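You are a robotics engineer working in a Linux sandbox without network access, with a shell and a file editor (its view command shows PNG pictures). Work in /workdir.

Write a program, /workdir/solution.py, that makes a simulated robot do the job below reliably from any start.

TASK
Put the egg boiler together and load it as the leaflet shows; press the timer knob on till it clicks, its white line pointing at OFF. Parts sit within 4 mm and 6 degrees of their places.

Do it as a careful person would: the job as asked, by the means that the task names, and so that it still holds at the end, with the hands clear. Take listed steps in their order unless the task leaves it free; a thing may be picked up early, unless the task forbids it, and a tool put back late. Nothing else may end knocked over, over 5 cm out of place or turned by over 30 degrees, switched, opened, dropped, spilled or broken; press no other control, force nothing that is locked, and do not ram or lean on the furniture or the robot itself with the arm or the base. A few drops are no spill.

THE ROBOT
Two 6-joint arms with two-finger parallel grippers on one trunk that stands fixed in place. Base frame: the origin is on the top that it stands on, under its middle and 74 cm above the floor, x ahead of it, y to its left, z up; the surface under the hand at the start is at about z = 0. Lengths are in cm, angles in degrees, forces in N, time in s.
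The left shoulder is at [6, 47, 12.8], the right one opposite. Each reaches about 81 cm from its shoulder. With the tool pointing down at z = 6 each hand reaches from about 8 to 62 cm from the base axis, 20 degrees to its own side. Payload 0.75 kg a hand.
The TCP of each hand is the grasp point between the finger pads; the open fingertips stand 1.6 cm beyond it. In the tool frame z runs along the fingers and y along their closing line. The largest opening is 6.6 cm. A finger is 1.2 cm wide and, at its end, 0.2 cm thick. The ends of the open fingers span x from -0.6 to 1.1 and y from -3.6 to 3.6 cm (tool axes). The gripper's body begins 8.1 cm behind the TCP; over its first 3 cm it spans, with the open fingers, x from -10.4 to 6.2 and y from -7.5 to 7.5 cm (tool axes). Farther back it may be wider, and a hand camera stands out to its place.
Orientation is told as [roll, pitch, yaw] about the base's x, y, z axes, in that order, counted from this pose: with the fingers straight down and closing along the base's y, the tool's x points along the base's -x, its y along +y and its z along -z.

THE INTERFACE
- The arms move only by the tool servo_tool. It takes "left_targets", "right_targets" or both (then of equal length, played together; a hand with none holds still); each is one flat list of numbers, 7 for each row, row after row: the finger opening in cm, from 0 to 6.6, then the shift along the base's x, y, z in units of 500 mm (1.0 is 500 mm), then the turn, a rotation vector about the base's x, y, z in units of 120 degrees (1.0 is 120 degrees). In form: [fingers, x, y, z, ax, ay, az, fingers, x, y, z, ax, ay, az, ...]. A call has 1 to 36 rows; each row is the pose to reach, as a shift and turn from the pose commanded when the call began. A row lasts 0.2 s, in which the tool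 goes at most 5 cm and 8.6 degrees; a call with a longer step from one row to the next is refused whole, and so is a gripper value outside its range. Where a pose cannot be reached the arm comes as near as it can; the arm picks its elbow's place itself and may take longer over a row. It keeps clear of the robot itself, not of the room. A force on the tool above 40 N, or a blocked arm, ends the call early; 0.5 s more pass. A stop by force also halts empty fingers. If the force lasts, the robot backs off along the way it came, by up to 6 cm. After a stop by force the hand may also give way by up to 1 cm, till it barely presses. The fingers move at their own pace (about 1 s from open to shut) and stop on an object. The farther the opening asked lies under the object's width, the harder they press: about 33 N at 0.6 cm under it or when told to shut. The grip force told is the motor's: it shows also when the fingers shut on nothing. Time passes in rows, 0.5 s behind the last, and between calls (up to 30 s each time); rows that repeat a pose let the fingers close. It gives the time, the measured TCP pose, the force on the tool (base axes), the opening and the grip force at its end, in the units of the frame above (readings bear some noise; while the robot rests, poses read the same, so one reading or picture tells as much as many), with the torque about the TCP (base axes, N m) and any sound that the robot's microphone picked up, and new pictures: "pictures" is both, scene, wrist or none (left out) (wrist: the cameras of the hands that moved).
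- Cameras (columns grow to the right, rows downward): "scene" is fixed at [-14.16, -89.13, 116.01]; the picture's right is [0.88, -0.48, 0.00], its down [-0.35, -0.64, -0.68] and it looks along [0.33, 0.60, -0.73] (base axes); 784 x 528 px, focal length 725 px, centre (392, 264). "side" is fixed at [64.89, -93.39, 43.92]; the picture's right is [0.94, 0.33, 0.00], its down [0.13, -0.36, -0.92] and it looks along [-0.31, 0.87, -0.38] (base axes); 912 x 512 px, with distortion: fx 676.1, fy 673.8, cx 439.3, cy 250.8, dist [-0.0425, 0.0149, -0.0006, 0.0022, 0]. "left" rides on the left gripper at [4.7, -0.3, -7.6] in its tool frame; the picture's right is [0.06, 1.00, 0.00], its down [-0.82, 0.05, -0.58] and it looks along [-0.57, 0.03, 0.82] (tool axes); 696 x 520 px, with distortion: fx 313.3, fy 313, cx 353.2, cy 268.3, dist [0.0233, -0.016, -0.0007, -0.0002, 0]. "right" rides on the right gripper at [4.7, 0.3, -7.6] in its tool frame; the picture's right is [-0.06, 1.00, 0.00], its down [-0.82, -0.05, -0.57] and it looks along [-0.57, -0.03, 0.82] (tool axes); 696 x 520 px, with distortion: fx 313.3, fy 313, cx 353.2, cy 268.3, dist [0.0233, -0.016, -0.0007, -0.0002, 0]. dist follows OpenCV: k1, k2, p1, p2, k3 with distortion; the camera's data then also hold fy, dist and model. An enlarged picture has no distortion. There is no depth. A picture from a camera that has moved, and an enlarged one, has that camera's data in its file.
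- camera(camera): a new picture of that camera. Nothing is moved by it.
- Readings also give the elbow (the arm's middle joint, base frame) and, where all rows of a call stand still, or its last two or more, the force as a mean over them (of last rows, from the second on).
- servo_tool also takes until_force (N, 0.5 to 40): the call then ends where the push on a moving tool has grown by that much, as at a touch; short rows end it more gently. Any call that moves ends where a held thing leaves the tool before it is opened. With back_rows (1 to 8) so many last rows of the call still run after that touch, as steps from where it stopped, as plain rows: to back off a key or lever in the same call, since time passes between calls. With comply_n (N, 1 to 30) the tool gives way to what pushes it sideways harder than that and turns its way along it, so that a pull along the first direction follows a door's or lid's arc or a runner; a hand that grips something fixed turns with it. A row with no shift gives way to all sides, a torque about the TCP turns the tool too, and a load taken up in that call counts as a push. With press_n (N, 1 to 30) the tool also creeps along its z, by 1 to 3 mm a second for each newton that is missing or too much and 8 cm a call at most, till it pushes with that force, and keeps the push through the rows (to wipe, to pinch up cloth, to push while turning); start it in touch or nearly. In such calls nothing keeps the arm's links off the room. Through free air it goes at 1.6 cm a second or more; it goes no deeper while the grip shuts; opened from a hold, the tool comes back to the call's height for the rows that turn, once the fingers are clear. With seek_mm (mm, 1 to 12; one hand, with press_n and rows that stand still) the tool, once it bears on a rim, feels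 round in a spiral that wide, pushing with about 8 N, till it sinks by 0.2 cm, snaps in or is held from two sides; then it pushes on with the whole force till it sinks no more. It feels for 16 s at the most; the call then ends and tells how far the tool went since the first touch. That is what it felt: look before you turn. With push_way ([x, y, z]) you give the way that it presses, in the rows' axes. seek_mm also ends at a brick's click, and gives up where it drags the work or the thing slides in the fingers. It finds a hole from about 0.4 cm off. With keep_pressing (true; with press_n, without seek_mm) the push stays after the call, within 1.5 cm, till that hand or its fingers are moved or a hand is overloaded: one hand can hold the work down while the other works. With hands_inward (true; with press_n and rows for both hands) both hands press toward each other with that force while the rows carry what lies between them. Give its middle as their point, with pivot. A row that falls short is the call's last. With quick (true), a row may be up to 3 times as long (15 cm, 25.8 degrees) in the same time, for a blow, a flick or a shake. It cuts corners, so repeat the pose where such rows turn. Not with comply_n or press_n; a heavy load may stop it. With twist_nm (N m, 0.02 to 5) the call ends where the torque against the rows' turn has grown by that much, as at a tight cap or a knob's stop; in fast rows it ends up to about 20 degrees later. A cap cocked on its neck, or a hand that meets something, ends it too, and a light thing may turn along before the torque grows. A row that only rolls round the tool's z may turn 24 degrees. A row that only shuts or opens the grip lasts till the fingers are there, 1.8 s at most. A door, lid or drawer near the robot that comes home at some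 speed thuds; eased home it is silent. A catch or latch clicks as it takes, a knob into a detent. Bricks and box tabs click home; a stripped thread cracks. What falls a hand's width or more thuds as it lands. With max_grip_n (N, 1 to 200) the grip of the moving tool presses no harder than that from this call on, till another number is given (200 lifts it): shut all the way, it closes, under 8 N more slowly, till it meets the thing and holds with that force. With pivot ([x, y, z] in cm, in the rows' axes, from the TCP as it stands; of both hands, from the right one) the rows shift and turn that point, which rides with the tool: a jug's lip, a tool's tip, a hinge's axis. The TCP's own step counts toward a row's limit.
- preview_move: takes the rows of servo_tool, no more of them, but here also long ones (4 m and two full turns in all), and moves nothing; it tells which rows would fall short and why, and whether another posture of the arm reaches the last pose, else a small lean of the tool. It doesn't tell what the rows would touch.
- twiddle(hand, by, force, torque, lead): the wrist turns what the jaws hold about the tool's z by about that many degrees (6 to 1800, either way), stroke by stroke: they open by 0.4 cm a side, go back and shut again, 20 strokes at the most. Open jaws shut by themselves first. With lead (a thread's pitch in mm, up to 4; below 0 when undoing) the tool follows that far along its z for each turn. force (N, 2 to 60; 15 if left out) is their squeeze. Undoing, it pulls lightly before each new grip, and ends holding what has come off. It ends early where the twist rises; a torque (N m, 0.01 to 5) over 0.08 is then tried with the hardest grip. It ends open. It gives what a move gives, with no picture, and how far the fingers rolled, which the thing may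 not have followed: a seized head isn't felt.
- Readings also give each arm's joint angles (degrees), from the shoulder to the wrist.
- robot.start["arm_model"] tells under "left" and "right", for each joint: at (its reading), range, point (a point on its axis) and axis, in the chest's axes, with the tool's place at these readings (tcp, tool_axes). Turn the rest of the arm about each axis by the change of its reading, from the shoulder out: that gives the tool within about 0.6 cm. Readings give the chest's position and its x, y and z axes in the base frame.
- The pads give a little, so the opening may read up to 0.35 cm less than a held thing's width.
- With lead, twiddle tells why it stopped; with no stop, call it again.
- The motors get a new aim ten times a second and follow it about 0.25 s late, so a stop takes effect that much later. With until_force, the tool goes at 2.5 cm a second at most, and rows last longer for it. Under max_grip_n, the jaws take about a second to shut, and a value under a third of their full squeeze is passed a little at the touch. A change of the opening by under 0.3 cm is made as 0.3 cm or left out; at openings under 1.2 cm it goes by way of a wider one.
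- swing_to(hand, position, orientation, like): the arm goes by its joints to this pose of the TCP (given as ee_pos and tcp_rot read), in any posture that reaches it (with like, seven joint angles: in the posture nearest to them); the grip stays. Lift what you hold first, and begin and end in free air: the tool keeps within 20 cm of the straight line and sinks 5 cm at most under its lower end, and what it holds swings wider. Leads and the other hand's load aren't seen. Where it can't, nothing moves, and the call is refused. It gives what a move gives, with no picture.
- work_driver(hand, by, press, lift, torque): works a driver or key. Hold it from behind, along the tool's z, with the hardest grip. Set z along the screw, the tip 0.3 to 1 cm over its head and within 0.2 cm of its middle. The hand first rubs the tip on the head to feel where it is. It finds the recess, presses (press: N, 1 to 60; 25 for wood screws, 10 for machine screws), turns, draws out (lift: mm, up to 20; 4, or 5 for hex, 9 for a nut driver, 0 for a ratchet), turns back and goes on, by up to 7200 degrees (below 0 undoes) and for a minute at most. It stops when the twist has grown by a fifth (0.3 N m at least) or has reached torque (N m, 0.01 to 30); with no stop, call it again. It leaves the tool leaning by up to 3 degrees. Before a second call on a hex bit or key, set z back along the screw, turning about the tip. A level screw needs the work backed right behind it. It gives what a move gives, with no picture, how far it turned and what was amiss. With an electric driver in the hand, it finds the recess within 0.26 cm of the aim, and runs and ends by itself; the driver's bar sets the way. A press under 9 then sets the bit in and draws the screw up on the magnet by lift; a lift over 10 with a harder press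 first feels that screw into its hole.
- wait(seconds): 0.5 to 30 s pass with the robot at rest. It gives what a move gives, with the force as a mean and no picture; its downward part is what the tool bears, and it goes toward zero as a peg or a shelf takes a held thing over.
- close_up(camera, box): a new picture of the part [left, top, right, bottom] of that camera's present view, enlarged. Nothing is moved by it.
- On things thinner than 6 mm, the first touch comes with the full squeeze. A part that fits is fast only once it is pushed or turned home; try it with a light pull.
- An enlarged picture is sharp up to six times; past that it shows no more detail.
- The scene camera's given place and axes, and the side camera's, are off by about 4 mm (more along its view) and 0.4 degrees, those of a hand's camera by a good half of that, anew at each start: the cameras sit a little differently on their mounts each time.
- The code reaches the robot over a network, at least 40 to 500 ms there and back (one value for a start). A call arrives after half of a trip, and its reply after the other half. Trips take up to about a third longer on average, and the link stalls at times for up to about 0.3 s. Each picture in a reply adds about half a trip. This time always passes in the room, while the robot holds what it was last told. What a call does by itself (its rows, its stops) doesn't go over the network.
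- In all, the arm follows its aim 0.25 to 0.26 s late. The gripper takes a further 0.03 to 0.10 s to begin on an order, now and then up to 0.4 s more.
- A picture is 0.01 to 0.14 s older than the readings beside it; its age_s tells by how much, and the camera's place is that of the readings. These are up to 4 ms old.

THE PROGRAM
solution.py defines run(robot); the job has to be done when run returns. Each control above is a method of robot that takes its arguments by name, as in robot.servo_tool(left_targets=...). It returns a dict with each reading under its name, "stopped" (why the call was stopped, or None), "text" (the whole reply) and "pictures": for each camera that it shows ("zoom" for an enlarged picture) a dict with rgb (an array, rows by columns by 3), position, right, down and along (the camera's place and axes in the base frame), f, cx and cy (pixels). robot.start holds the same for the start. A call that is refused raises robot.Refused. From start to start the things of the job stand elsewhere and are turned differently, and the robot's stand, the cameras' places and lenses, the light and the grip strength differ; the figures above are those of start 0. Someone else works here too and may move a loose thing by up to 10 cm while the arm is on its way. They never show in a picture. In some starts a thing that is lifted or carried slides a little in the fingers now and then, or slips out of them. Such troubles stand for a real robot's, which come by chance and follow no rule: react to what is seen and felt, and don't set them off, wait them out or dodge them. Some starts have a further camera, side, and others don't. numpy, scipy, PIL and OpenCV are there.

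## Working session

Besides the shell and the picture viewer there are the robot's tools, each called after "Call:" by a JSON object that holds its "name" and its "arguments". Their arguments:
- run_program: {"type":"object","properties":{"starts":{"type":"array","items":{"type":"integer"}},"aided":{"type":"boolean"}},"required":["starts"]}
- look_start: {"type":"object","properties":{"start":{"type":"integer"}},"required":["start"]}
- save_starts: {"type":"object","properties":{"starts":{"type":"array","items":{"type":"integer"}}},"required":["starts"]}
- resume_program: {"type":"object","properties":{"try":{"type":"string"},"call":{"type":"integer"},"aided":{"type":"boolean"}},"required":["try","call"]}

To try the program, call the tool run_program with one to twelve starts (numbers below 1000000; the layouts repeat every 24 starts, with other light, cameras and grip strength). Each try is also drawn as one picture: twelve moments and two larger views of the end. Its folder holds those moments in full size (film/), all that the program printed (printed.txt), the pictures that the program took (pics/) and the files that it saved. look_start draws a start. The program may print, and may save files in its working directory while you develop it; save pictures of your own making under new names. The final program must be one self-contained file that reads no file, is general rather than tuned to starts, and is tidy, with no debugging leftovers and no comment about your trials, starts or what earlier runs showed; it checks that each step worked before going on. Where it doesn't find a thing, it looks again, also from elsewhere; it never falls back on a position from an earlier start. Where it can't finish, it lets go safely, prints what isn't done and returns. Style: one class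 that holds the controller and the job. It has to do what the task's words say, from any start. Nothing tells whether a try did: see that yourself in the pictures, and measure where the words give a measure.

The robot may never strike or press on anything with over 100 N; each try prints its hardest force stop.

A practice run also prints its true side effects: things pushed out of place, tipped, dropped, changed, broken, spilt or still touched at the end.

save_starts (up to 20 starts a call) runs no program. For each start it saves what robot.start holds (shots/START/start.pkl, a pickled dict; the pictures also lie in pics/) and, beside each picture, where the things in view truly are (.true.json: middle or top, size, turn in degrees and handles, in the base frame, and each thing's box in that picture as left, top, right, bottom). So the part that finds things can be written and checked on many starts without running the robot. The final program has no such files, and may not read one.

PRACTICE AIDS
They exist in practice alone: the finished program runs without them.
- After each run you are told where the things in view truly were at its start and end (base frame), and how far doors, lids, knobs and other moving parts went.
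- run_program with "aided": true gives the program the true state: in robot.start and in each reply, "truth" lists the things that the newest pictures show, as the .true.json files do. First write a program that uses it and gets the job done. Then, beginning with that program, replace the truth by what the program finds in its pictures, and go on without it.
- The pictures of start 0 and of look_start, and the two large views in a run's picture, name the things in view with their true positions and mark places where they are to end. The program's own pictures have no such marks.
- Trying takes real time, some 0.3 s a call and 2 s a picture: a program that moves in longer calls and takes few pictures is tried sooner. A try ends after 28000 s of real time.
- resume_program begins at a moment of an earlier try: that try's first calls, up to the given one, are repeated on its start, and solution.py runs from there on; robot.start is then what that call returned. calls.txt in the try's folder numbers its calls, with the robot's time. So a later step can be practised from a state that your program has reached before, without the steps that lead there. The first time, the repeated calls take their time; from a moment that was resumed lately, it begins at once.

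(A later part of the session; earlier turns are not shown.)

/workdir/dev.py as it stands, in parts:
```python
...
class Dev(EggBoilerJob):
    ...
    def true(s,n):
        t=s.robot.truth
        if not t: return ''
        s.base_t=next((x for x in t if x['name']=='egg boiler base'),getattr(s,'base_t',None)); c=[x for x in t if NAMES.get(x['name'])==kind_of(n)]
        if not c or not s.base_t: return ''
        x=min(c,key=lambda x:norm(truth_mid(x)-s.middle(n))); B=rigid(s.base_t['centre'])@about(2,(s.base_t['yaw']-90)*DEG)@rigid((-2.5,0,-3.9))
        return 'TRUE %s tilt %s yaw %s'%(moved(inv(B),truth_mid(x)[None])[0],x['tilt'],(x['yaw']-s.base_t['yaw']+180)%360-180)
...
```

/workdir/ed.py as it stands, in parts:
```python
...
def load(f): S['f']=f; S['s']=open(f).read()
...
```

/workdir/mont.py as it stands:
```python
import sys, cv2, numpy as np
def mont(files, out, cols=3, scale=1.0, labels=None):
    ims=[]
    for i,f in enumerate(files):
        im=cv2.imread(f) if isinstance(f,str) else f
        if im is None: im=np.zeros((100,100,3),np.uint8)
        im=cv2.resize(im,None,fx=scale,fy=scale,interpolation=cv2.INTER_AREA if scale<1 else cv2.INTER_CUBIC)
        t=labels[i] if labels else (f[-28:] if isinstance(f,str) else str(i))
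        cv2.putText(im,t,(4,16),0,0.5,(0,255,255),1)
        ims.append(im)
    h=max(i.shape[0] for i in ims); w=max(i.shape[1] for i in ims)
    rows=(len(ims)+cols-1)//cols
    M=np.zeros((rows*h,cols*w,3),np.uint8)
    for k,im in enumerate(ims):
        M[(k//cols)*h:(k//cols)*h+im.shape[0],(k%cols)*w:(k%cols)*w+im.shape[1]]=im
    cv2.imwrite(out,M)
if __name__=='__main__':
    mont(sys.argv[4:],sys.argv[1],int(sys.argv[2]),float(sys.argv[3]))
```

```bash
cd /workdir; sed -n 720,1110p core.py
```

```text
        support = SEATS[kind_of(name)][0] if level else None
        if kind_of(name) == "egg":
            self.votes[name] = (3. * (np.abs(AXES[:, 2] - .65) < .3) + 5 * (AXES[:, 2] < -.35)) * (not level)
            self.put(name, T, support, (.2, .2, .01), 1)
        elif lean_of(T) > 15 * DEG:
            self.put(name, T, support, (.2, .2, .15), 1.5)
        else:
            tilt, height = {"base": (.1, .03), "ring": (4, .4), "lid": (4, .4)}.get(
                name, (6, .6) if name in self.begun else (.5, .4))
            self.put(name, T, support, (tilt * DEG, tilt * DEG, .15 if SHAPES[kind_of(name)]["turns"] else .01),
                     (2, 2, height))

    def likeliest(self, view, name, poses, slip, keyed=False):
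        """These poses of the part, ordered by how well the picture shows its body, or else its key solids,
        within `slip` cm of them."""
        scores = np.zeros(len(poses))
        for i, T in enumerate(poses):
            edge = self.outline(view, name, T, 8, others=False)
            edge = edge[:, edge[2, :, 0] == keyed]
            if edge.shape[1] > 2:
                scale = view["f"] / self.project(view, T[None, :3, 3])[1][0]
                pixels, out, _ = self.trace(view, T, edge)
                scores[i] = self.best_shift(view, pixels, out, edge, max(slip * scale, 1.5))[1]
                scores[i] = (scores[i] - .3) * len(pixels) if keyed else scores[i]
        return poses[np.argsort(-scores)]

    def find(self, view, name, spots=None):
        """Search a picture for a part whose place is not known. All over the picture its round body is
        sought; at given spots its turn is found too. A fallen pose needs more proof than an upright one."""
        self.forget(name)
        before, best = self.snapshot(), (self.enough(name) + (.1 if kind_of(name) == "egg" else .05), None)
        turns, closely = SHAPES[kind_of(name)]["turns"], spots is not None
        if not closely:
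            spots = [spot for level in {0, self.level(name)} for spot in self.spots(view, name, level)]
        for spot in spots:
            lies = rigid(spot) @ self.lies(name)
            for T in lies[0], *self.likeliest(view, name, lies[1:], max(.6, SHAPES[kind_of(name)]["radius"] / 5))[:2]:
                self.put_loose(name, T, spot[2])
                support = self.match(view, name, keys=closely and not turns)
                if turns and closely and support or "rack" in name and spot[2]:  # a seated rack's rim is hidden
                    turned = self.pose(name) @ about(2, np.arange(0, 360 / turns, 3) * DEG)
                    T = self.likeliest(view, name, turned, .1, keyed=True)[0]
                    self.restore(before)
                    self.put_loose(name, T, spot[2])
                    support = self.fit(view, name)
                support = (support or 0) - .18 * (kind_of(name) != "egg" and lean_of(T) > 15 * DEG)
                if support > best[0] and self.shown(view, name, closely) > .7 and not self.clashes(name):
                    best = support, self.snapshot()
                self.restore(before)
        if best[1]:
            self.restore(best[1])
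        return bool(best[1])

    def clashes(self, name):
        """Whether the part would be where another of its kind is or, if it has been handled, inside the base."""
        twins = [other for other in self.known() if kind_of(other) == kind_of(name) and other != name]
        clash = any(norm(self.middle(name) - self.middle(twin)) < 3 for twin in twins)
        if name in self.begun and "base" in self.local and not self.parent[name]:
            points = moved(inv(self.pose("base")), np.r_[self.hull(name), self.middle(name)[None]])
            clash |= any(distance(body, points).min() < -.6 for body in SHAPES["base"]["solids"])
        return clash

    def shown(self, view, name, keys=True):
        """The share of the part's solids, of the key ones or of the others, that lies in the picture's free area."""
        groups = [[body["edges"][0, ::5] for body in SHAPES[kind_of(name)]["solids"] if body["key"] == key]
                  for key in {False, keys}]
        return min(self.in_view(view, moved(self.pose(name), np.concatenate(group))).mean()
                   for group in groups if group)

    def find_fingers(self, hand):
        """Learn from the open fingertips how the camera sits on its hand."""
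        eye, pieces = self.local[hand + " camera"][:3, 3], []
        for side in (1, -1):
            corners = np.array([(1.15, .74, .6), (.9, .17, 1.6), (.9, 0, 1.6), (-.08, 0, 1.6), (-.5, .115, .6)])
            corners = (corners + (0, self.reading[hand + "_gripper_width"] / 2, 0)) * (1, side, 1)
            for a, b in zip(corners[[0, 2, 3]], corners[[1, 3, 4]]):
                points = a + np.linspace(.15, .85, 10)[:, None] * (b - a)
                normals = unit(np.cross(b - a, points - eye))
                normals *= np.sign(normals @ (a - corners.mean(0)))[:, None]
                pieces.append([points, normals, 0 * points + (0, list(COLOURS).index("black"), 0)])
        edge = np.concatenate(pieces, axis=1)
        view, before = self.picture(hand, moved(self.pose(hand), edge[0]), .8), self.snapshot()
        if self.fit(view, hand, fixed=edge) < .6:
            self.restore(before)
            return False
        return True

    # ------------------------------------------------------------ moving

    def listen(self, reply):
        """The knob snaps on, and pops when it comes off again."""
        for sound in re.findall("snap|click|pop", str(reply.get("heard"))):
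            self.clicked = sound != "pop"

    def note(self, reply):
        """Take in a reply's readings. What the arm's model misses fades as the arm moves on."""
        self.reading = reply
        self.listen(reply)
        for hand in HANDS:
            q = self.read_joints(hand)
            travel = norm(q - self.joints[hand])
            self.joints[hand] = q
            if travel > .3 * DEG:
                kept = .9 * np.exp(-travel / (60 * DEG))
                self.local[hand] = rigid(kept * self.local[hand][:3, 3], kept * turn_of(self.local[hand]))
                self.cov[self.slot[hand]] *= kept
                self.cov[:, self.slot[hand]] *= kept
                self.loosen(hand, .2 * DEG * np.sqrt(1 - kept ** 2), .1 * np.sqrt(1 - kept ** 2))

    def follow(self, hand, path, rest=1, **options):
        """Drive through joint readings, one a row. Each joint's aim leads it by its sag and its play,
        which makes up for weight and friction. Tells whether the arm got through."""
        last, slack, aims = self.joints[hand], self.slack[hand], []
        origin = last + slack
        for q in path:
            going = np.abs(q - last) > .04 * DEG
            slack, last = np.where(going, np.sign(q - last) * self.play, slack), np.where(going, q, last)
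            aims.append(last + slack)
        poses = self.chain(hand, np.array([origin] + aims + aims[-1:] * rest) + self.sag)[-1]
        while len(poses) > 1:
            turns = turn_of(poses[1:37] @ inv(poses[0]))
            count = int(np.cumprod(norm(turns) < 150 * DEG).sum())
            rows = np.c_[np.full(count, self.opening[hand]), (poses[1:count + 1, :3, 3] - poses[0, :3, 3]) / 50,
                         turns[:count] / (120 * DEG)]
            self.note(self.robot.servo_tool(**{hand + "_targets": rows.ravel().tolist()}, **options))
            poses = poses[count:]
            if self.reading["stopped"] or norm((self.chain(hand, self.joints[hand])[-1] - poses[0])[:3, 3]) > 4:
                self.slack[hand] = np.zeros(6)
                return False
        self.slack[hand] = np.clip(aims[-1] - self.joints[hand], -self.play, self.play)
        return True

    def paced(self, hand, waypoints, pace):
        """Rows along a line of joint waypoints, at most `pace` cm apart and eased at both ends."""
        line = np.concatenate([np.linspace(a, b, 12, endpoint=False) for a, b in zip(waypoints, waypoints[1:])]
                              + [waypoints[-1:]])
        poses = self.chain(hand, line)[-1]
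        length = np.r_[0, np.cumsum(np.maximum.reduce([
            norm(np.diff(poses[:, :3, 3], axis=0)) / pace, norm(turn_of(poses[1:] @ inv(poses[:-1]))) / (7 * DEG),
            np.abs(np.diff(line, axis=0)).max(1) / (9 * DEG)]) + 1e-9)]
        count = int(length[-1]) + (3 if length[-1] > 1 else 1)
        speed = np.minimum(1, np.minimum(np.arange(1, count + 1), np.arange(count, 0, -1)) / 3 + .1)
        marks = np.cumsum(speed) / speed.sum() * length[-1]
        return np.transpose([np.interp(marks, length, column) for column in line.T])

    def straight(self, hand, start, end):
        """Joint waypoints along a straight line of the tool."""
        share = np.linspace(0, 1, 7)[:, None]
        poses = rigid(turn=share * turn_of(end @ inv(start))) @ start
        poses[:, :3, 3] = start[:3, 3] + share * (end - start)[:3, 3]
        return self.solve(hand, poses)

    def viewpoint(self, hand, target, span, slant=0., swing=0.):
        """The tool pose that shows the target from `span` away in the part of the picture that the
        fingers leave free, as near as may be to this slant from upright and swing from the arm's heading."""
        heading = np.arctan2(*(target - self.shoulder[hand])[1::-1])
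        slants, swings = (a.ravel() for a in np.meshgrid(np.arange(0, 76, 5) * DEG, np.arange(-90, 91, 15) * DEG))
        poses = (rigid(target) @ about(2, heading + swings) @ about(1, np.pi - slants) @ along(2, -span)
                 @ about(1, 15 * DEG) @ rigid(-self.local[hand + " camera"][:3, 3]))
        cost = self.strain(hand, poses) + 3 * np.abs(slants - slant) + np.abs(swings - swing)
        return poses[cost.argmin()]

    def clearance(self, points, ignore=()):
        """The distance from points to the nearest thing that stands on the table, up to 3 cm."""
        x, y, z = np.moveaxis(points, -1, 0)
        gap = np.minimum(3, np.maximum(.8 * (55.5 + .72 * z - x), np.abs(y) - 30))  # the leaflet's room
        gap = np.minimum(gap, np.hypot(x, y) - 7)  # the trunk
        for shoulder in self.shoulder.values():
            span = norm(points[..., :2] - shoulder[:2])
            gap = np.minimum(gap, np.minimum(span - 4.5, np.maximum(span - 6.6, z - 8.2)))
        for name in self.known():
            model = SHAPES[kind_of(name)]
            if name not in ignore and not self.carried(name):
                near = norm(points - self.middle(name)) < model["radius"] + 3
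                if near.any():
                    local, own = moved(inv(self.pose(name)), points[near]), 3
                    for body in model["solids"]:
                        if body["kind"] != "mark":
                            own = (np.maximum(own, -distance(body, local)) if body["kind"] == "hole"
                                   else np.minimum(own, distance(body, local)))
                    gap[near] = np.minimum(gap[near], own)
        return gap

    def room(self, poses, opening, ignore=()):
        """The gripper's clearance at these tool poses. Only its fingertips may come near the boards."""
        cloud = gripper_cloud(opening)
        points = moved(poses, cloud)
        floor = np.interp(cloud[:, 2], (-3, 0, 1.6), (2.4, .3, -.5))
        return np.minimum(self.clearance(points, ignore), points[..., 2] - floor).min(-1)

    def held(self, hand):
        return next((name for name in self.known() if self.parent[name] == hand), None)

    def raised(self, hand, poses, lifts):
        """Joint readings for these poses when lifted, drawn in as far as the arm's reach needs."""
        poses = along(2, lifts) @ poses
        wrist = moved(poses, np.array([[0, 0, -self.links[2]]]))[:, 0] - self.shoulder[hand]
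        return np.clip(self.solve(hand, rigid(-wrist * np.maximum(1 - 58 / norm(wrist), 0)[:, None]) @ poses),
                       *self.limits.T)

    def foot_gap(self, hand, poses):
        """How far the gripper stays, as the arm reads it, from the zone round its foot that the robot keeps out of."""
        points = moved(self.chain(hand, self.solve(hand, poses))[-1], gripper_cloud(6.6))
        return norm(np.maximum(np.abs(points - self.shoulder[hand] * (1, 1, 0)) - (3.2, 2.4, 3.9), 0)).min(-1) - 8.3

    def berth(self, hand, poses):
        """The clearance of the gripper and its load at these poses, and the height of their lowest point."""
        load = self.held(hand)
        other = moved(self.pose(other_of(hand)), np.array([(0, 0, -4), (-2, 0, -11), (0, 0, -20)]))
        opening = GRIPS[kind_of(load)].width if load else self.opening[hand]
        points = moved(poses, gripper_cloud(opening))
        gaps = np.minimum(self.room(poses, opening), self.foot_gap(hand, poses) + 1)
        if load:
            carried = moved(poses @ self.local[load], SHAPES[kind_of(load)]["hull"])
            points, gaps = np.hstack([points, carried]), np.minimum(gaps, self.clearance(carried).min(1))
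        return np.minimum(gaps, norm(points[:, ::5, None] - other).min((1, 2)) - 8), points[..., 2].min(1)

    def tool_poses(self, hand, readings):
        return self.chain(hand, readings + self.offset[hand])[-1] @ self.local[hand]

    def low_way(self, hand, T):
        """Joint waypoints that go round things rather than over them, low over the table where there is room."""
        shift = (T - self.pose(hand))[:3, 3]
        line = self.tool_poses(hand, np.linspace(self.joints[hand], self.solve(hand, T), int(norm(shift) / 3.5) + 2))
        sides, heights = (a.reshape(-1, 1) for a in np.meshgrid(np.arange(-18, 19, 3), (3.8, 6, 8.5, 11, 13.5)))
        offsets = sides * unit(np.cross(shift, (0, 0, 1))) + heights * (0, 0, 1)
        stations = [rigid(offsets - (0, 0, lowest)) @ middle for middle, lowest in zip(line, self.berth(hand, line)[1])]
        trails, totals = line[None, :1], np.zeros(1)
        for poses in stations[1:] + [T[None]]:
            steps = totals + (norm(poses[:, None, :3, 3] - trails[:, -1, :3, 3]) / 5.5) ** 4
            gaps, lowest = self.berth(hand, poses)
            totals = steps.min(1) + self.strain(hand, poses) + 5 * np.maximum(2.8 - gaps, 0) ** 2 + 2 * (lowest > 4)
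            trails = np.concatenate([trails[steps.argmin(1)], poses[:, None]], axis=1)
        return np.clip(self.solve(hand, trails[0]), *self.limits.T)

    def ways(self, hand, T):
        """Yields joint waypoints to a pose, the lowest first, with the clearance and the height to keep between
        their ends. What a fall would break or upset is carried low; all else passes over whatever may have been
        moved unseen."""
        if kind_of(self.held(hand) or "") in ("egg", "knob"):
            yield self.low_way(hand, T), 1.5, 3
        for lifts in sorted(((a, b) for a in (0, 3, 7, 12, 20) for b in (0, 3, 7, 12, 20)), key=sum):
            raised = self.raised(hand, np.array([self.pose(hand), T]), lifts)[np.array(lifts) > 0]
            yield np.array([self.joints[hand], *raised, self.solve(hand, T)]), 2, 11

    def way(self, hand, T):
        """The first of the ways that clears everything, or else the one that comes nearest to that."""
        best = -np.inf, None
        for waypoints, margin, height in self.ways(hand, T):
            poses = self.tool_poses(hand, np.r_[waypoints[:1], self.paced(hand, waypoints, 1.5)])
            (gaps, lowest), from_ends = self.berth(hand, poses), poses[:, None, :3, 3] - poses[[0, -1], :3, 3]
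            wanted = np.minimum(margin, (np.minimum(gaps[[0, -1]], 1) - .2 + .25 * norm(from_ends)).min(1))
            floor = np.minimum(height, (lowest[[0, -1]] - .5 + .5 * norm(from_ends[..., :2])).min(1))
            spare = min((gaps - wanted).min(), (lowest - floor).min() / 4)
            if spare > best[0] + .05:
                best = spare, waypoints
            if spare >= 0:
                break
        return best[1]

    def drive(self, hand, waypoints, pace, rest=1):
        through = self.follow(hand, self.paced(hand, waypoints, pace), rest)
        if self.reading["stopped"]:
            raise Setback(f"the {hand} arm was stopped: {self.reading['stopped']}")
        return through

    def travel(self, hand, T, pace=4):
        """Go to a pose by the joints; an arm that falls short on the way sets out again from there."""
        for _ in range(3):
            if self.drive(hand, self.way(hand, T), pace, 2):
                break

    def glide(self, hand, T, tolerance=.12, tries=5, pace=1.2):
        """Go a short way straight to a pose, and correct what is left until the tool is within the tolerance.
        Gives up, with False, where the tool comes to bear on something."""
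        if self.miss(hand, T) > 7:
            raise Setback(f"the {hand} hand is not where it should be")
        for _ in range(tries):
            if self.miss(hand, T) > tolerance:
                self.drive(hand, self.straight(hand, self.pose(hand), T), pace)
                if self.reading[hand + "_force"][2] > 11 and self.pose(hand)[2, 3] > T[2, 3] + .1:
                    return False
        return True

    def miss(self, hand, T):
        """How far the fingers, or the middle of what they hold, are from where they would be at T."""
        load, now = self.held(hand), self.pose(hand)
        point = self.local[load][:, 3] if load else np.array([0, 0, 1, 1])
        return max(norm(((now - T) @ point)[:3] * (1, 1, .6)), 3 * norm(turn_of(inv(T) @ now)))

    def fingers(self, hand, opening, force=200):
        self.opening[hand] = opening
        self.follow(hand, [self.joints[hand]], rest=2, max_grip_n=force)
        return self.reading[hand + "_gripper_width"]

    def park(self, hand):
        side = np.sign(self.shoulder[hand][1])
        T = rigid(self.shoulder[hand] + (20, -4 * side, 15)) @ about(2, -.2 * side) @ about(1, np.pi)
        if self.miss(hand, T) > 3:
            self.travel(hand, T)

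    # ------------------------------------------------------------ planning

    def places(self, name):
        """The free places for the part. The one that it is at comes first, then the farthest from the
        arm, which would be hard to fill later."""
        support, places = SEATS[kind_of(name)]
        at = {n: self.pose(n)[:3, 3] for n in self.known() if kind_of(n) == kind_of(name)}
        side = np.sign(sum(point[1] for n, point in at.items() if n not in self.done))
        shoulder = self.shoulder["left" if side > 0 else "right"]
        return sorted((p for p in moved(self.pose(support), np.array(places, float))
                       if all(norm(p - point) > 2 for n, point in at.items() if n != name)),
                      key=lambda p: (norm(p - at.get(name, 0)) > 2, -norm(p - shoulder)))

    def drift(self, kind, place):
        """How far the play of the parts under it has carried a place aside."""
        base = self.pose("base")
        offsets = moved(inv(base), place[None])[:, :2] - np.array(SEATS[kind][1])[:, :2]
        return base[:3, :2] @ offsets[norm(offsets).argmin()]

    def seats(self, name, place):
        """The poses in which the part may end at that place."""
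        turns = SHAPES[kind_of(name)]["turns"] or 36
        poses = self.pose("base") @ about(2, np.arange(turns) * 2 * np.pi / turns)
        poses[:, :3, 3] = place
        return poses

    def forecourt(self, name):
        """Free spots before the base, where both hands reach a small part."""
        spots = self.pose("base")[:3, 3] + [(-18, 0, 0), (-18, 4, 0), (-18, -4, 0)]
        return spots[self.clearance(spots + (0, 0, 1.5), [name]) > 2.5]

    def stops(self, name):
        """Poses in which the part can be set down to be gripped anew: an egg leaning in a hole of its
        rack, the knob turned round where it stands or before the base."""
        T, turns = self.pose(name), about(2, np.arange(0, 360, 20) * DEG)
        if kind_of(name) == "egg":
            leans = DEG * np.array([25, 45, 65, 90])
            leans = leans[(leans < max(lean_of(T) - 15 * DEG, 26 * DEG)) | (lean_of(T) > 75 * DEG)]
            tilted = along(0, -.5 * np.sin(1.75 * leans)) @ about(1, -leans) @ about(2, -np.arctan2(T[2, 1], T[2, 0]))
            return (rigid(self.places(name))[:, None, None] @ turns[:, None] @ tilted).reshape(-1, 4, 4)
        spots = [T[:3, 3], *(self.forecourt(name) if name == "knob" else ())]
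        return (rigid(spots)[:, None] @ turns).reshape(-1, 4, 4)

    def grasps(self, name, T):
        """Tool poses in the frame of a part that rests at T, and how much each is disliked. The fingers close
        on the level; so they may take a lying egg askew or by its ends."""
        grip = GRIPS[kind_of(name)]
        frame = along(2, grip.z - .35 * tipped(name, T))
        if kind_of(name) == "egg" or tipped(name, T):
            frame = inv(T) @ rigid((T @ frame)[:3, 3]) @ about(2, np.arctan2(T[1, 2], T[0, 2]))
        shares = np.linspace(-1, 1, 25)
        swings, leans = np.arange(0, 360, 10) * DEG, shares * (1 + np.abs(shares)) / 2 * grip.lean * DEG
        swing, lean, side = (a.ravel() for a in np.meshgrid(swings, leans, np.unique([grip.r, -grip.r])))
        poses = frame @ about(2, swing) @ along(1, side) @ about(1, np.pi - lean) @ rigid((-.35, 0, grip.reach - 1.6))
        skew = np.abs(poses[:, 2, 1])
        dislike = 12 * np.minimum(skew, .55) ** 2
        for tried in self.tried:
            apart = norm(turn_of(T @ poses @ inv(tried))) / .4 + norm((T @ poses - tried)[:, :3, 3]) / 4
            dislike += 3 * np.exp(-apart ** 2)
        keep = (skew < .55) | (skew > .93) if kind_of(name) == "egg" else skew < .1
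        return poses[keep], dislike[keep]

    def awkwardness(self, hand, poses, above, behind):
        """The cost of gripping or letting go at these poses, and of the ways there from above and behind."""
        ways = sum(self.strain(hand, way, True) for way in (along(2, above) @ poses, poses @ along(2, -behind)))
        lean, skew = lean_of(poses @ about(1, np.pi)), poses[..., 2, 1]
        return self.strain(hand, poses) + .3 * ways + lean ** 2 / 2 + 15 * skew ** 2

    def crowding(self, hand, name, T, opening):
        """The cost of a tool pose's nearness to other things, also on the ways there from behind and from above."""
        key = hand, opening, (T * 50).round().astype(int).tobytes()
        if key not in self.gaps:
            gap = self.foot_gap(hand, T) / 1.3
            if gap > -.1:
                gap = min(gap, self.room(T @ along(2, [0, -2, -5]), opening, [name]).min())
            if gap > -.1:
                gap = min(gap, self.room(along(2, [0, 1, 2, 3, 4]) @ T, .93 * GRIPS[kind_of(name)].width, [name]).min())
            self.gaps[key] = 4 * max(1 - gap, 0) ** 2 + 15 * max(.1 - gap, 0) if gap > -.1 else np.inf
        return self.gaps[key]

    def plans(self, name, T, goals, hands=HANDS, limit=20):
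        """Yields (cost, hand, index of the goal, grasp) that take the part from T to a goal, the best first.
        Without T the part is in the hand already."""
        grip, ready = GRIPS[kind_of(name)], []
        grasps, dislike = (inv(self.local[name])[None], 0) if T is None else self.grasps(name, T)
        places = goals[:, None] @ grasps
        cost = np.array([dislike + self.awkwardness(hand, places, grip.above, 4) for hand in hands])
        if T is not None:  # leave some reach to spare, since a part never lies in the fingers quite as planned
            cost += [self.awkwardness(hand, T @ grasps, 3, 6) + 3 * np.isinf(self.strain(hand, along(2, .7) @ places))
                     for hand in hands]
```

```bash
cd /workdir; sed -n 1110,1513p core.py
```

```text
                     for hand in hands]
        for h, goal, grasp in zip(*np.unravel_index(np.argsort(cost, axis=None)[:(cost < limit).sum()], cost.shape)):
            total = cost[h, goal, grasp]
            while ready and ready[0][0] <= total:
                *best, index = heapq.heappop(ready)
                yield *best, grasps[index]
            if T is not None:
                total += self.crowding(hands[h], name, T @ grasps[grasp], grip.come)
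            if total < limit:
                total += self.crowding(hands[h], name, places[goal, grasp], grip.go)
            if total < limit:
                heapq.heappush(ready, (total, hands[h], goal, grasp))
        yield from ((*best, grasps[index]) for *best, index in sorted(ready))

    def deepened(self, name, hand, grasp, goal):
        """The grasp pushed on as far as there is room, so that it still holds if the part slides a little."""
        grip = GRIPS[kind_of(name)]
        depths = np.linspace(0, grip.deeper, 7)
        grasps = grasp @ along(2, depths)
        costs = [max(self.crowding(hand, name, self.pose(name) @ deeper, grip.come),
                     self.crowding(hand, name, goal @ deeper, grip.go)) for deeper in grasps]
        return grasps[np.argmin(costs - 6 * depths)]

    def route(self, name):
        """The next move for the part: (hand, grasp, stop), with no stop where it goes straight to its seat."""
        seats, stops, self.gaps, weighed = self.seats(name, self.places(name)[0]), self.stops(name), {}, {}
        (least, hand, k, grasp), stop = next(self.plans(name, self.pose(name), seats), (np.inf, None, 0, None)), None
        awkward = least > 4 and not self.fast(name)
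        for cost, first_hand, j, first_grasp in self.plans(name, self.pose(name), stops) if awkward else ():
            if cost + 3 > least or np.isfinite(list(weighed.values())).sum() > 7:
                break
            if j not in weighed:
                onward = self.seats(name, stops[j, :3, 3]) if kind_of(name) == "egg" else seats
                weighed[j] = next(self.plans(name, stops[j], onward, limit=14), (np.inf,))[0]
                if cost + weighed[j] + 2 < least:
                    least, hand, grasp, stop = cost + weighed[j] + 2, first_hand, first_grasp, stops[j]
        if not hand:
            raise Setback(f"no grasp brings the {name} to its place")
        return hand, self.deepened(name, hand, grasp, seats[k] if stop is None else stop), stop

    def righting(self, name):
        """The next move for a tipped part, as from `route`. It is turned up so far that it drops onto its next
        face, where it lies or at a roomier spot; failing that it is only brought there."""
        T, self.gaps = self.pose(name), {}
        roomy = self.forecourt(name) if name == "knob" else self.begun[name][None]
        for spots, turn in ((self.footing(name)[None], 75), (roomy, 75), (roomy, 0)):
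            raised = about(1, min(turn * DEG - lean_of(T), 0)) @ about(2, -np.arctan2(T[2, 1], T[2, 0]))
            turns = about(2, np.arange(0, 360, 20) * DEG) @ raised
            stops = resting(name, turns, spots[:, None] + (0, 0, .4)).reshape(-1, 4, 4)
            for _, hand, k, grasp in self.plans(name, T, stops, limit=10):
                return hand, grasp, stops[k]
        raise Setback(f"no grasp stands the {name} up")

    # ------------------------------------------------------------ the job

    def scan(self, camera):
        """Track the loose parts in a whole picture, and search it for those that are missing."""
        view = self.picture(camera)
        for name in sorted(PARTS, key=lambda n: (n not in self.local, "rack" not in n)):
            if name not in self.local:
                if name != "dish" or "base" in self.local:  # the base's bare floor looks like the dish
                    self.discover(view, name)
            elif name in self.known() and not self.parent[name] and self.shown(view, name) > .9:
                before = self.snapshot()
                seen = self.look(camera, name) if kind_of(name) == "egg" else self.track(view, name)
                if seen == 0 and not self.discover(view, name):
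                    self.restore(before)

    def survey(self):
        """Look the table over with both hands, which also calibrates them; each time from other sides."""
        turn, self.surveys = (0, 30, -30)[self.surveys % 3], self.surveys + 1
        for hand in HANDS:
            self.park(hand)
        for hand in HANDS:
            side = np.sign(self.shoulder[hand][1])
            for x, y, slant, swing in ((37, 0, 25, 15), (27, 22, 5, 0), (23, 38, 0, 45), (46, 36, 15, -45),
                                       (44, 16, 25, 0), (50, 2, 35, -45)):
                self.travel(hand, self.viewpoint(hand, np.array([x, y * side, 0]), 38, (slant + abs(turn) / 2) * DEG,
                                                 (swing + turn) * side * DEG))
                if y == 0 and not turn:
                    self.find_fingers(hand)
                self.scan(hand)
            self.park(hand)

    def locate(self, name):
        """Find a part anew: from above its last place and from two sides, then all over the table."""
        if name in self.known():
            near = self.middle(name)
            hand = min(HANDS, key=lambda h: norm(self.pose(h)[:3, 3] - near) + norm(self.shoulder[h] - near))
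            near[2] = min(near[2], 6 * (norm(near[:2] - self.middle("base")[:2]) < 12))
            self.forget(name)
            for slant, swing in ((10, 0), (30, 45), (30, -45)):
                self.travel(hand, self.viewpoint(hand, near, 38, slant * DEG, swing * DEG))
                if self.discover(self.picture(hand), name):
                    return
        self.survey()
        if name not in self.local:
            raise Setback(f"the {name} is nowhere to be seen")

    def watch(self, like, *names):
        """Track parts like this one, and what they are to rest on, with both hands' cameras. Gives for
        each how well the better picture shows it."""
        support = SEATS[kind_of(like)][0]
        seen = dict.fromkeys(("base", support, *names), 0)
        self.unsettle(support, .01 if support == "base" else .06)
        for hand in HANDS:
            view = self.picture(hand, self.hull(*seen))
            seen = {name: max(best, view and self.track(view, name) or 0) for name, best in seen.items()}
        return seen

    def look_out(self, hand, target, span, slant):
        T = self.viewpoint(hand, target + (0, 0, 2), span, slant * DEG)
        if self.miss(hand, T) > 4:
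            self.travel(hand, T)

    def stand_by(self, hand, name, goal):
        """Have the other hand watch the boiler, or keep out of the way if this one's goal is on its side."""
        support, places = SEATS[kind_of(name)]
        middle = moved(self.pose(support), np.array(places, float)).mean(0)
        if (goal[1, 3] - middle[1]) * np.sign(self.shoulder[hand][1]) > -7:
            self.look_out(other_of(hand), middle, 36, 55)
        else:
            self.park(other_of(hand))

    def approach(self, name):
        """Bring a hand before the part, planning anew until a close look bears the plan out."""
        for _ in range(5):
            planned = self.pose(name)
            hand, grasp, stop = self.righting(name) if tipped(name, planned) else self.route(name)
            self.hand = hand
            self.tried.append(planned @ grasp)
            self.stand_by(hand, name, planned)
            self.travel(hand, planned @ grasp @ along(2, -6))
            self.unsettle(name, .1)
            if not self.look(hand, name):
                self.locate(name)
            elif (norm(turn_of(inv(planned) @ self.pose(name))) < 8 * DEG
                  and norm((planned - self.pose(name))[:3, 3]) < 1.5):
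                return hand, grasp, stop
            else:
                self.tried.pop()
        raise Setback(f"the {name} is not seen from close by")

    def gripping(self, hand, name):
        """Whether the fingers stand at the part's width, and not shut on nothing."""
        opening, width = self.reading[hand + "_gripper_width"], GRIPS[kind_of(name)].width
        return max(width - .6, .1) < opening < width + (1.7 if kind_of(name) == "egg" else .6)

    def pick(self, name, hand, grasp):
        """Take the part up with this grasp and learn how it lies in the fingers."""
        grip = GRIPS[kind_of(name)]
        self.opening[hand] = grip.come
        self.begun.setdefault(name, self.footing(name))
        self.glide(hand, self.pose(name) @ grasp @ along(2, -2.5), .25)
        self.unsettle(name, .05)
        if not self.look(hand, name):
            raise Setback(f"the {name} is not where it was")
        self.glide(hand, self.pose(name) @ grasp)
        if self.miss(hand, self.pose(name) @ grasp) > .5:
            raise Setback(f"the hand does not get to the {name}")
        self.fingers(hand, 0, grip.force)
        if not self.gripping(hand, name):
            raise Setback(f"the fingers missed the {name}")
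        tool, T = self.pose(hand), self.pose(name)
        self.source = tool, self.footing(name)[2]
        T = tool @ along(1, -(inv(tool) @ T @ grasp)[1, 3]) @ inv(tool) @ T
        self.put(name, T, hand, (1.5 if name == "knob" else 3) * DEG, .15, grasp[:3, 3])
        self.votes.pop(name, None)
        if not self.fast(name):
            self.glide(hand, along(2, 3) @ self.pose(hand), 1)
        self.look(hand, name)

    def place(self, name, hand, stop):
        """Carry the held part to its seat, or to a stop on the way there, and let go of it."""
        kind, self.gaps = kind_of(name), {}
        grip, support, place = GRIPS[kind], SEATS[kind][0], self.places(name)[0]
        if stop is None:  # the part's own play makes up for some of its place's drift
            goals = self.seats(name, place - self.drift(kind, place) * (0 if kind == "egg" else .4))
        else:
            goals = stop[None]
        plan = next(self.plans(name, None, along(2, .3) @ goals, [hand]), None)
        if not plan:
            raise Setback(f"the {name} cannot be brought to its place")
        seat, pressed = inv(self.pose(support)) @ goals[plan[2]], name == "knob" and stop is None
        hover, tolerance = (0, .07) if kind in ("egg", "knob") else (.15, .15)

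        def aim(height, aside=(0, 0)):
            return rigid((*aside, height)) @ self.pose(support) @ seat @ inv(self.local[name])

        def check():
            """Tells how far the part's highest corner is over its place."""
            self.unsettle(name, .05)
            seen = self.watch(name, name)
            if not seen[name] or not self.gripping(hand, name):
                raise Setback(f"the {name} is not seen in the fingers")
            if not seen["base"] and not seen[support]:
                raise Setback("the boiler is not where it was")
            return (self.hull(name) - moved(self.pose(support) @ seat, SHAPES[kind]["hull"]))[:, 2].max()

        def lower(aside):
            free = self.glide(hand, aim(grip.enters + 1), .3, 1, .6)
            check()
            if not (free and self.glide(hand, aim(grip.enters, aside), .1, 5, .6)):
                raise Setback(f"something is in the way of the {name}")
            self.glide(hand, aim(max(hover, .1), aside), 0, 1, .6)
            if pressed:
                self.press(hand, aim(0, aside), 7)
            return check() < .45 + hover + .1 * (kind == "egg")

        if not self.fast(name):
            self.travel(hand, aim(grip.above), grip.pace)
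            self.stand_by(hand, name, goals[plan[2]])
            check()
            if not any(lower(aside) for aside in PROBES):
                raise Setback(f"the {name} does not go in")
        self.glide(hand, aim(hover), tolerance, 2 if hover else 4, .6)
        self.put(name, self.pose(support) @ seat, support, 2 * DEG, (.2, .2, .1))
        if kind == "egg":
            self.put(name, self.pose(name), support, (.1, .1, .01), .06 if stop is None else .3, (0, 0, -.65))
            self.votes[name] = 6. * (AXES @ self.pose(name)[:3, 2] < .9)
        self.let_go(hand, max(grip.go, self.reading[hand + "_gripper_width"] + .5))

    def press(self, hand, T, force):
        """Push straight down at the pose T with about this force, and ease off again. Each joint is aimed
        as far beyond as its softness needs, so that nothing is pushed sideways."""
        q = self.solve(hand, T)
        frames = self.chain(hand, q)
        tip = moved(frames[-1], TIP[None])[0]
        levers = np.array([np.cross(F[:3, axis], tip - F[:3, 3])[2] for F, axis in zip(frames, JOINT_AXES)])
        shares = np.r_[np.linspace(0, 1, 7), 1, 1, 1, np.linspace(1, 0, 5)]
        self.follow(hand, q - shares[:, None] * force * levers / self.stiffness)

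    def press_home(self):
        """Press on the knob's top with the shut fingers, as upright as the arm can, harder each time till it clicks."""
        top = moved(self.pose("knob"), np.array([[0, 0, 1.8]]))[0]
        leans, rolls = (a.ravel() for a in np.meshgrid(np.arange(0, 41, 4) * DEG, np.arange(0, 360, 15) * DEG))
        choices = []
        for hand in HANDS:
            heading = np.arctan2(*(top - self.shoulder[hand])[1::-1])
            poses = rigid(top) @ about(2, heading) @ about(1, np.pi - leans) @ about(2, rolls) @ rigid(-TIP)
            cost = (self.strain(hand, poses) + self.strain(hand, along(2, 4) @ poses, True) + 5 * leans ** 2
                    + 5 * np.abs(poses[:, 2, 0]) + 8 * np.maximum(1 - self.room(poses, 0, ["knob"]), 0) ** 2)
            choices.append((cost.min() + .3 * (hand != self.hand), hand, inv(self.pose("knob")) @ poses[cost.argmin()]))
        _, self.hand, touch = min(choices)
        hand = self.hand
        self.stand_by(hand, "knob", self.pose("knob"))
        self.travel(hand, along(2, 4) @ self.pose("knob") @ touch)
        self.watch("knob", "knob")
        T = self.pose("knob") @ touch
        self.fingers(hand, 0)
        for force in (25, 35, 45, 55):
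            if not self.clicked:
                self.glide(hand, along(2, .8) @ T, .15)
                self.glide(hand, along(2, .1) @ T, .15, 2, .6)
                self.press(hand, T, force)
        self.glide(hand, along(2, 3) @ T, 1)
        self.opening[hand] = 6.6

    def fast(self, name):
        """Whether this is the knob and has clicked on, so that it may be turned but not lifted."""
        return name == "knob" and self.clicked

    def loose(self, name):
        return name == "knob" and not self.clicked

    def let_go(self, hand, opening):
        self.fingers(hand, min(opening, 6.6))
        self.glide(hand, self.pose(hand) @ along(2, -4), 1, 2)
        self.opening[hand] = 6.6

    def put_back(self, hand):
        """After a setback, set down what is still held where it came from, and draw the hand back."""
        name = self.held(hand)
        if name and self.gripping(hand, name) and not self.fast(name):
            T, level = self.source
            T = along(2, max(level - moved(T @ self.local[name], SHAPES[kind_of(name)]["hull"])[:, 2].min(), 0)) @ T
            if self.miss(hand, T) > 4:
                self.glide(hand, along(2, 3) @ self.pose(hand), 1, 1)
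                self.stand_by(hand, name, T)
                self.travel(hand, along(2, 3) @ T, GRIPS[kind_of(name)].pace)
            with suppress(Setback):
                self.glide(hand, along(2, .2) @ T, .2, 2, .6)
        if name:
            self.put_loose(name, self.pose(name))
        if self.opening[hand] < 6.6:
            self.let_go(hand, GRIPS[kind_of(name)].come if name else self.reading[hand + "_gripper_width"] + 2)

    def move(self, name):
        """Bring the part to its place, or a step nearer to it, and see where it has come to rest."""
        hand, grasp, stop = self.approach(name)
        lay = self.pose(name)
        self.pick(name, hand, grasp)
        if tipped(name, lay):
            self.source = stop @ inv(self.local[name]), 0
            self.put_back(hand)
            return
        self.place(name, hand, stop)
        self.review(name, hand)
        if self.loose(name) and self.misfit(name) < .8:
            self.press_home()
            self.review(name, self.hand)

    def review(self, name, hand):
        """Look at the boiler and the parts of this kind on it, from further sides if one doesn't show."""
        names = [n for n in self.known() if kind_of(n) == kind_of(name) and self.parent[n]]
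        self.done -= set(names)
        for other in names:
            if other != name:
                self.loosen(other, (.03, .03, 0), .01, (0, 0, -.65))
        unseen, target = ["base", *names], np.mean([self.pose(n)[:3, 3] for n in names or ["base"]], 0)
        for span, slant in ((28, 30), (34, 55), (32, 5)):
            if unseen:
                self.look_out(hand, target, span, slant)
                seen = self.watch(name, *names)
                unseen = [n for n in unseen if seen[n] <= (n != "base") * (self.enough(n) + .1)]
        for other in unseen:
            self.locate(other)

    def recover(self, name):
        """After a setback, free the hand and see where the part, the boiler and its top layer are."""
        self.put_back(self.hand)
        if "base" not in self.local:
            self.locate("base")
        self.locate(name)
        self.review(name, self.hand)
        beneath = self.beneath(kind_of(name))
        if beneath and beneath[-1] != SEATS[kind_of(name)][0]:
            self.done -= set(beneath)
            for other in beneath:
                self.unsettle(other, .3)
            self.review(beneath[-1], self.hand)

    def beneath(self, kind):
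        """The parts put in last before this kind, with their rack, while they can still be got at."""
        before = kind_of(PARTS[PARTS.index(parts_of(kind)[0]) - 1])
        covered = any(self.parent.get(name) not in (None, *HANDS) for name in parts_of(kind))
        if before == "base" or covered and kind not in ("egg", "cup"):
            return []
        return [SEATS[before][0]] * (before in ("egg", "cup")) + parts_of(before)

    def misfit(self, name):
        """How far the part is from its place, on what it rests on and on the base, where 1 is the 4 mm
        or 6 degrees that are allowed. A rack's holes count too, until its load is in place."""
        if name not in self.known() or self.parent[name] in (None, *HANDS):
            return np.inf
        kind, T, place = kind_of(name), self.pose(name), self.places(name)[0]
        seats = self.seats(name, place)
        turn = norm(turn_of(inv(T) @ seats)).min() if SHAPES[kind]["turns"] else lean_of(inv(seats[0]) @ T)
        off = self.middle(name) - moved(seats[0], SHAPES[kind]["middle"][None])[0]
        offs = [off] + [off + self.drift(kind, place)] * (kind != "egg")
        load = name.split()[0]
        if "rack" in name and max(map(self.misfit, parts_of(load))) > 1:
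            offs += [self.drift(load, hole) for hole in moved(T, np.array(SEATS[load][1]))]
        return max(norm(np.array(offs)).max() / .4, turn / (6 * DEG))

    def install(self, kind):
        """Seat all the parts of one kind, and again what has come out of place under them. The margin
        asked for shrinks with each further try. Eggs that lie come first, while there is room to raise them."""
        names, troubled, self.tried, surveys = parts_of(kind), None, [], self.surveys
        while True:
            for other in [] if troubled else self.beneath(kind):
                if self.misfit(other) > (1.3 if other == "ring" else 1) or self.loose(other):
                    self.install(kind_of(other))
                self.done.add(other)
            self.done -= set(names)
            self.done |= {n for n in names if not self.loose(n)
                          and self.misfit(n) < np.interp(self.tries[n], (0, 3, 9), (.55, .85, 1))}
            left = [n for n in names if n not in self.done]
            if not troubled and not left:
                return
            name = troubled or max(left, key=lambda n: 99 if n not in self.known() else
                                   50 * (lean_of(self.pose(n)) > .3) - norm(self.middle(n) - self.middle("base")))
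            self.tries[name] += 1
            if self.tries[name] > 12 or name not in self.known() and self.surveys > surveys + 2:
                self.done.discard(name)
                raise Setback(f"the {name} could not be seated")
            try:
                if troubled or name not in self.known():
                    self.recover(name)
                else:
                    self.move(name)
                troubled = None
            except Exception as setback:
                print(f"Trying again: {setback}.")
                troubled = name

    def assemble(self):
        for kind in SEATS:
            if not any(kind_of(name) == kind for name in self.done):
                self.install(kind)

    def run(self):
        clear_up = [lambda: self.put_back(self.hand), *(partial(self.park, hand) for hand in HANDS)]
        for step in (self.survey, self.assemble, *clear_up):
            try:
                step()
            except Exception as setback:
                print(f"Stopping: {setback}.")
        left = [name for name in PARTS[1:] if name not in self.done]
        print("Not in place: " + ", ".join(left) + "." if left else "The egg boiler is put together and loaded.")


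def run(robot):
    EggBoilerJob(robot).run()
```

```bash
cd /workdir; for s in 154 155; do echo == $s; cat runs/038_start$s/printed.txt; wc -l runs/038_start$s/calls.txt; done; sed -n 330,420p runs/038_start154/calls.txt | cut -c1-170; cat zs.py
```

```text
== 154
Trying again: the egg 3 is not seen in the fingers.
Trying again: the egg 4 cannot be brought to its place.
The egg boiler is put together and loaded.
490 runs/038_start154/calls.txt
== 155
Trying again: the egg 2 is not seen in the fingers.
Trying again: the egg 2 cannot be brought to its place.
The egg boiler is put together and loaded.
538 runs/038_start155/calls.txt
330 707.9 s servo_tool
331 713.7 s servo_tool
332 714.0 s close_up
333 715.1 s close_up
334 724.3 s servo_tool
335 724.6 s close_up
336 727.0 s servo_tool
337 727.4 s close_up
338 729.5 s servo_tool
339 732.0 s servo_tool
340 734.0 s servo_tool
341 734.2 s close_up
342 742.3 s servo_tool
343 742.6 s close_up
344 743.5 s close_up
345 746.0 s servo_tool
346 746.3 s close_up
347 747.0 s close_up
348 748.7 s servo_tool
349 750.5 s servo_tool
350 750.7 s close_up
351 751.5 s close_up
352 753.1 s servo_tool
353 754.3 s servo_tool
354 756.7 s servo_tool
355 758.9 s servo_tool
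356 761.5 s servo_tool
357 761.8 s close_up
358 763.0 s close_up
359 768.8 s servo_tool
360 769.1 s close_up
361 771.5 s servo_tool
362 771.8 s close_up
363 774.0 s servo_tool
364 775.8 s servo_tool
365 777.8 s servo_tool
366 778.1 s close_up
367 784.1 s servo_tool
368 784.4 s close_up
369 785.0 s close_up
370 788.4 s servo_tool
371 788.7 s close_up
372 789.2 s close_up
373 790.8 s servo_tool
374 792.0 s servo_tool
375 793.2 s servo_tool
376 794.4 s servo_tool
377 795.6 s servo_tool
378 797.4 s servo_tool
379 797.7 s close_up
380 798.3 s close_up
381 800.7 s servo_tool
382 802.9 s servo_tool
383 805.4 s servo_tool
384 805.7 s close_up
385 806.4 s close_up
386 809.5 s servo_tool
387 812.1 s servo_tool
388 812.4 s close_up
389 814.6 s servo_tool
390 814.9 s close_up
391 816.9 s servo_tool
392 818.1 s servo_tool
393 820.4 s servo_tool
394 822.4 s servo_tool
395 822.7 s close_up
396 827.0 s servo_tool
397 827.3 s close_up
398 828.2 s close_up
399 828.8 s close_up
400 829.7 s close_up
401 832.0 s servo_tool
402 833.2 s servo_tool
403 835.2 s servo_tool
404 835.5 s close_up
405 836.2 s close_up
406 838.8 s servo_tool
407 841.0 s servo_tool
408 843.4 s servo_tool
409 843.7 s close_up
410 844.5 s close_up
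411 848.9 s servo_tool
412 852.1 s servo_tool
413 852.4 s close_up
414 854.6 s servo_tool
415 854.9 s close_up
416 856.9 s servo_tool
417 858.9 s servo_tool
418 860.9 s servo_tool
419 861.1 s close_up
420 867.8 s servo_tool
# zs.py dir lo hi cols scale : montage of the zooms taken in calls lo..hi
import sys,glob,os,json
from mont import mont
d=sys.argv[1]; lo,hi=int(sys.argv[2]),int(sys.argv[3])
calls=[l.split() for l in open(d+'/calls.txt')]; z=[(int(c[0]),c[1]) for c in calls if c[3]=='close_up']
fs=sorted(glob.glob(d+'/pics/*zoom.png'),key=lambda p:int(os.path.basename(p).split('_')[0]))
sel=[(f,'%d %ss %s'%(c,t,[round(x) for x in json.load(open(f[:-3]+'json'))['position']])) for f,(c,t) in zip(fs,z) if lo<=c<=hi]
print(len(fs),len(z)); mont([f for f,_ in sel],'view/a.png',int(sys.argv[4]),float(sys.argv[5]),[l for _,l in sel])
```

```bash
cd /workdir; ls runs/038_start154 | head; ls runs/038_start154/film; python3 zs.py runs/038_start154 150 270 8 0.3
```

```text
calls.txt
film
film.png
pics
printed.txt
solution.py
00_0s.png
01_43s.png
02_69s.png
03_111s.png
04_157s.png
05_202s.png
06_283s.png
07_362s.png
08_553s.png
09_763s.png
10_849s.png
11_978s.png
207 207
```

View /workdir/view/a.png

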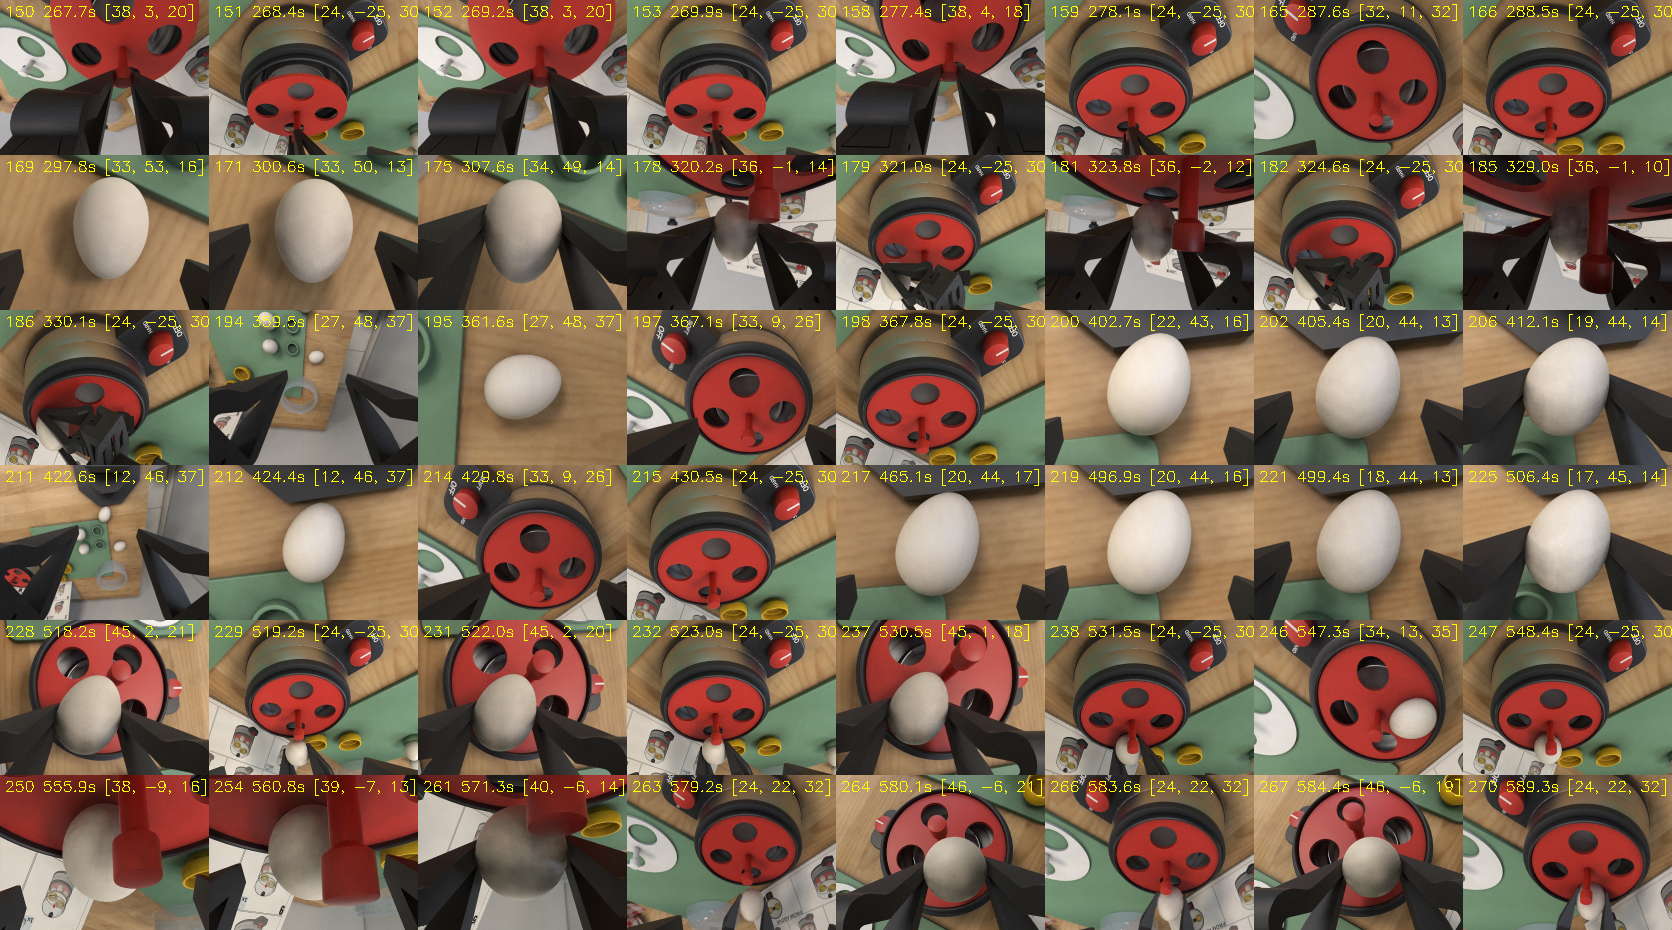

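```bash
cd /workdir; ls; python3 - <<'E'
import glob,json
zs=[]
for f in sorted(glob.glob('shots/*/pics/*scene.true.json'))[:24]:
    d=json.load(open(f))
    things=d if isinstance(d,list) else d.get('things',d)
    print(f.split('/')[1],[ (round(t.get('middle',t.get('top',[0,0,0]))[2],2)) for t in things if 'egg' in t['name'] and 'rack' not in t['name'] and 'boiler' not in t['name']])
E
```

```text
__pycache__
a.py
c_.py
cmpfind.py
core.py
core_v1.py
core_v10.py
core_v11.py
core_v12.py
core_v13.py
core_v14.py
core_v2.py
core_v3.py
core_v4.py
core_v5.py
core_v6.py
core_v7.py
core_v8.py
core_v9.py
dev.py
dg.py
e028.txt
e038.txt
e2.py
e3.py
ed.py
eggfit.py
eggs.pkl
err.pkl
exp1.py
exp_drop.py
fin.py
fr.py
fr2.py
m1.py
m2.py
m3.py
m4.py
m5.py
m6.py
m7.py
meas.py
mont.py
ov.py
p_.py
pics
rep.py
replay.py
res2.py
resid.py
runs
shots
sol_028.py
sol_034.py
sol_038.py
solution.py
start0
summ.py
t1.py
t10.py
t11.py
t12.py
t2.py
t3.py
t4.py
t5.py
t6.py
t7.py
t8.py
t9.py
truth.py
v0.py
v1.py
view
x1.py
zs.py
0 [0, 0, 0, 0]
1 [0, 0, 0, 0]
10 [0, 0, 0, 0]
11 [0, 0, 0, 0]
12 [0, 0, 0, 0]
13 [0, 0, 0, 0]
14 [0, 0, 0, 0]
15 [0, 0, 0, 0]
16 [0, 0, 0, 0]
17 [0, 0, 0, 0]
18 [0, 0, 0, 0]
19 [0, 0, 0, 0]
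2 [0, 0, 0, 0]
20 [0, 0, 0, 0]
21 [0, 0, 0, 0]
22 [0, 0, 0, 0]
23 [0, 0, 0, 0]
3 [0, 0, 0, 0]
4 [0, 0, 0, 0]
5 [0, 0, 0, 0]
6 [0, 0, 0, 0]
7 [0, 0, 0, 0]
8 [0, 0, 0, 0]
9 [0, 0, 0, 0]
```

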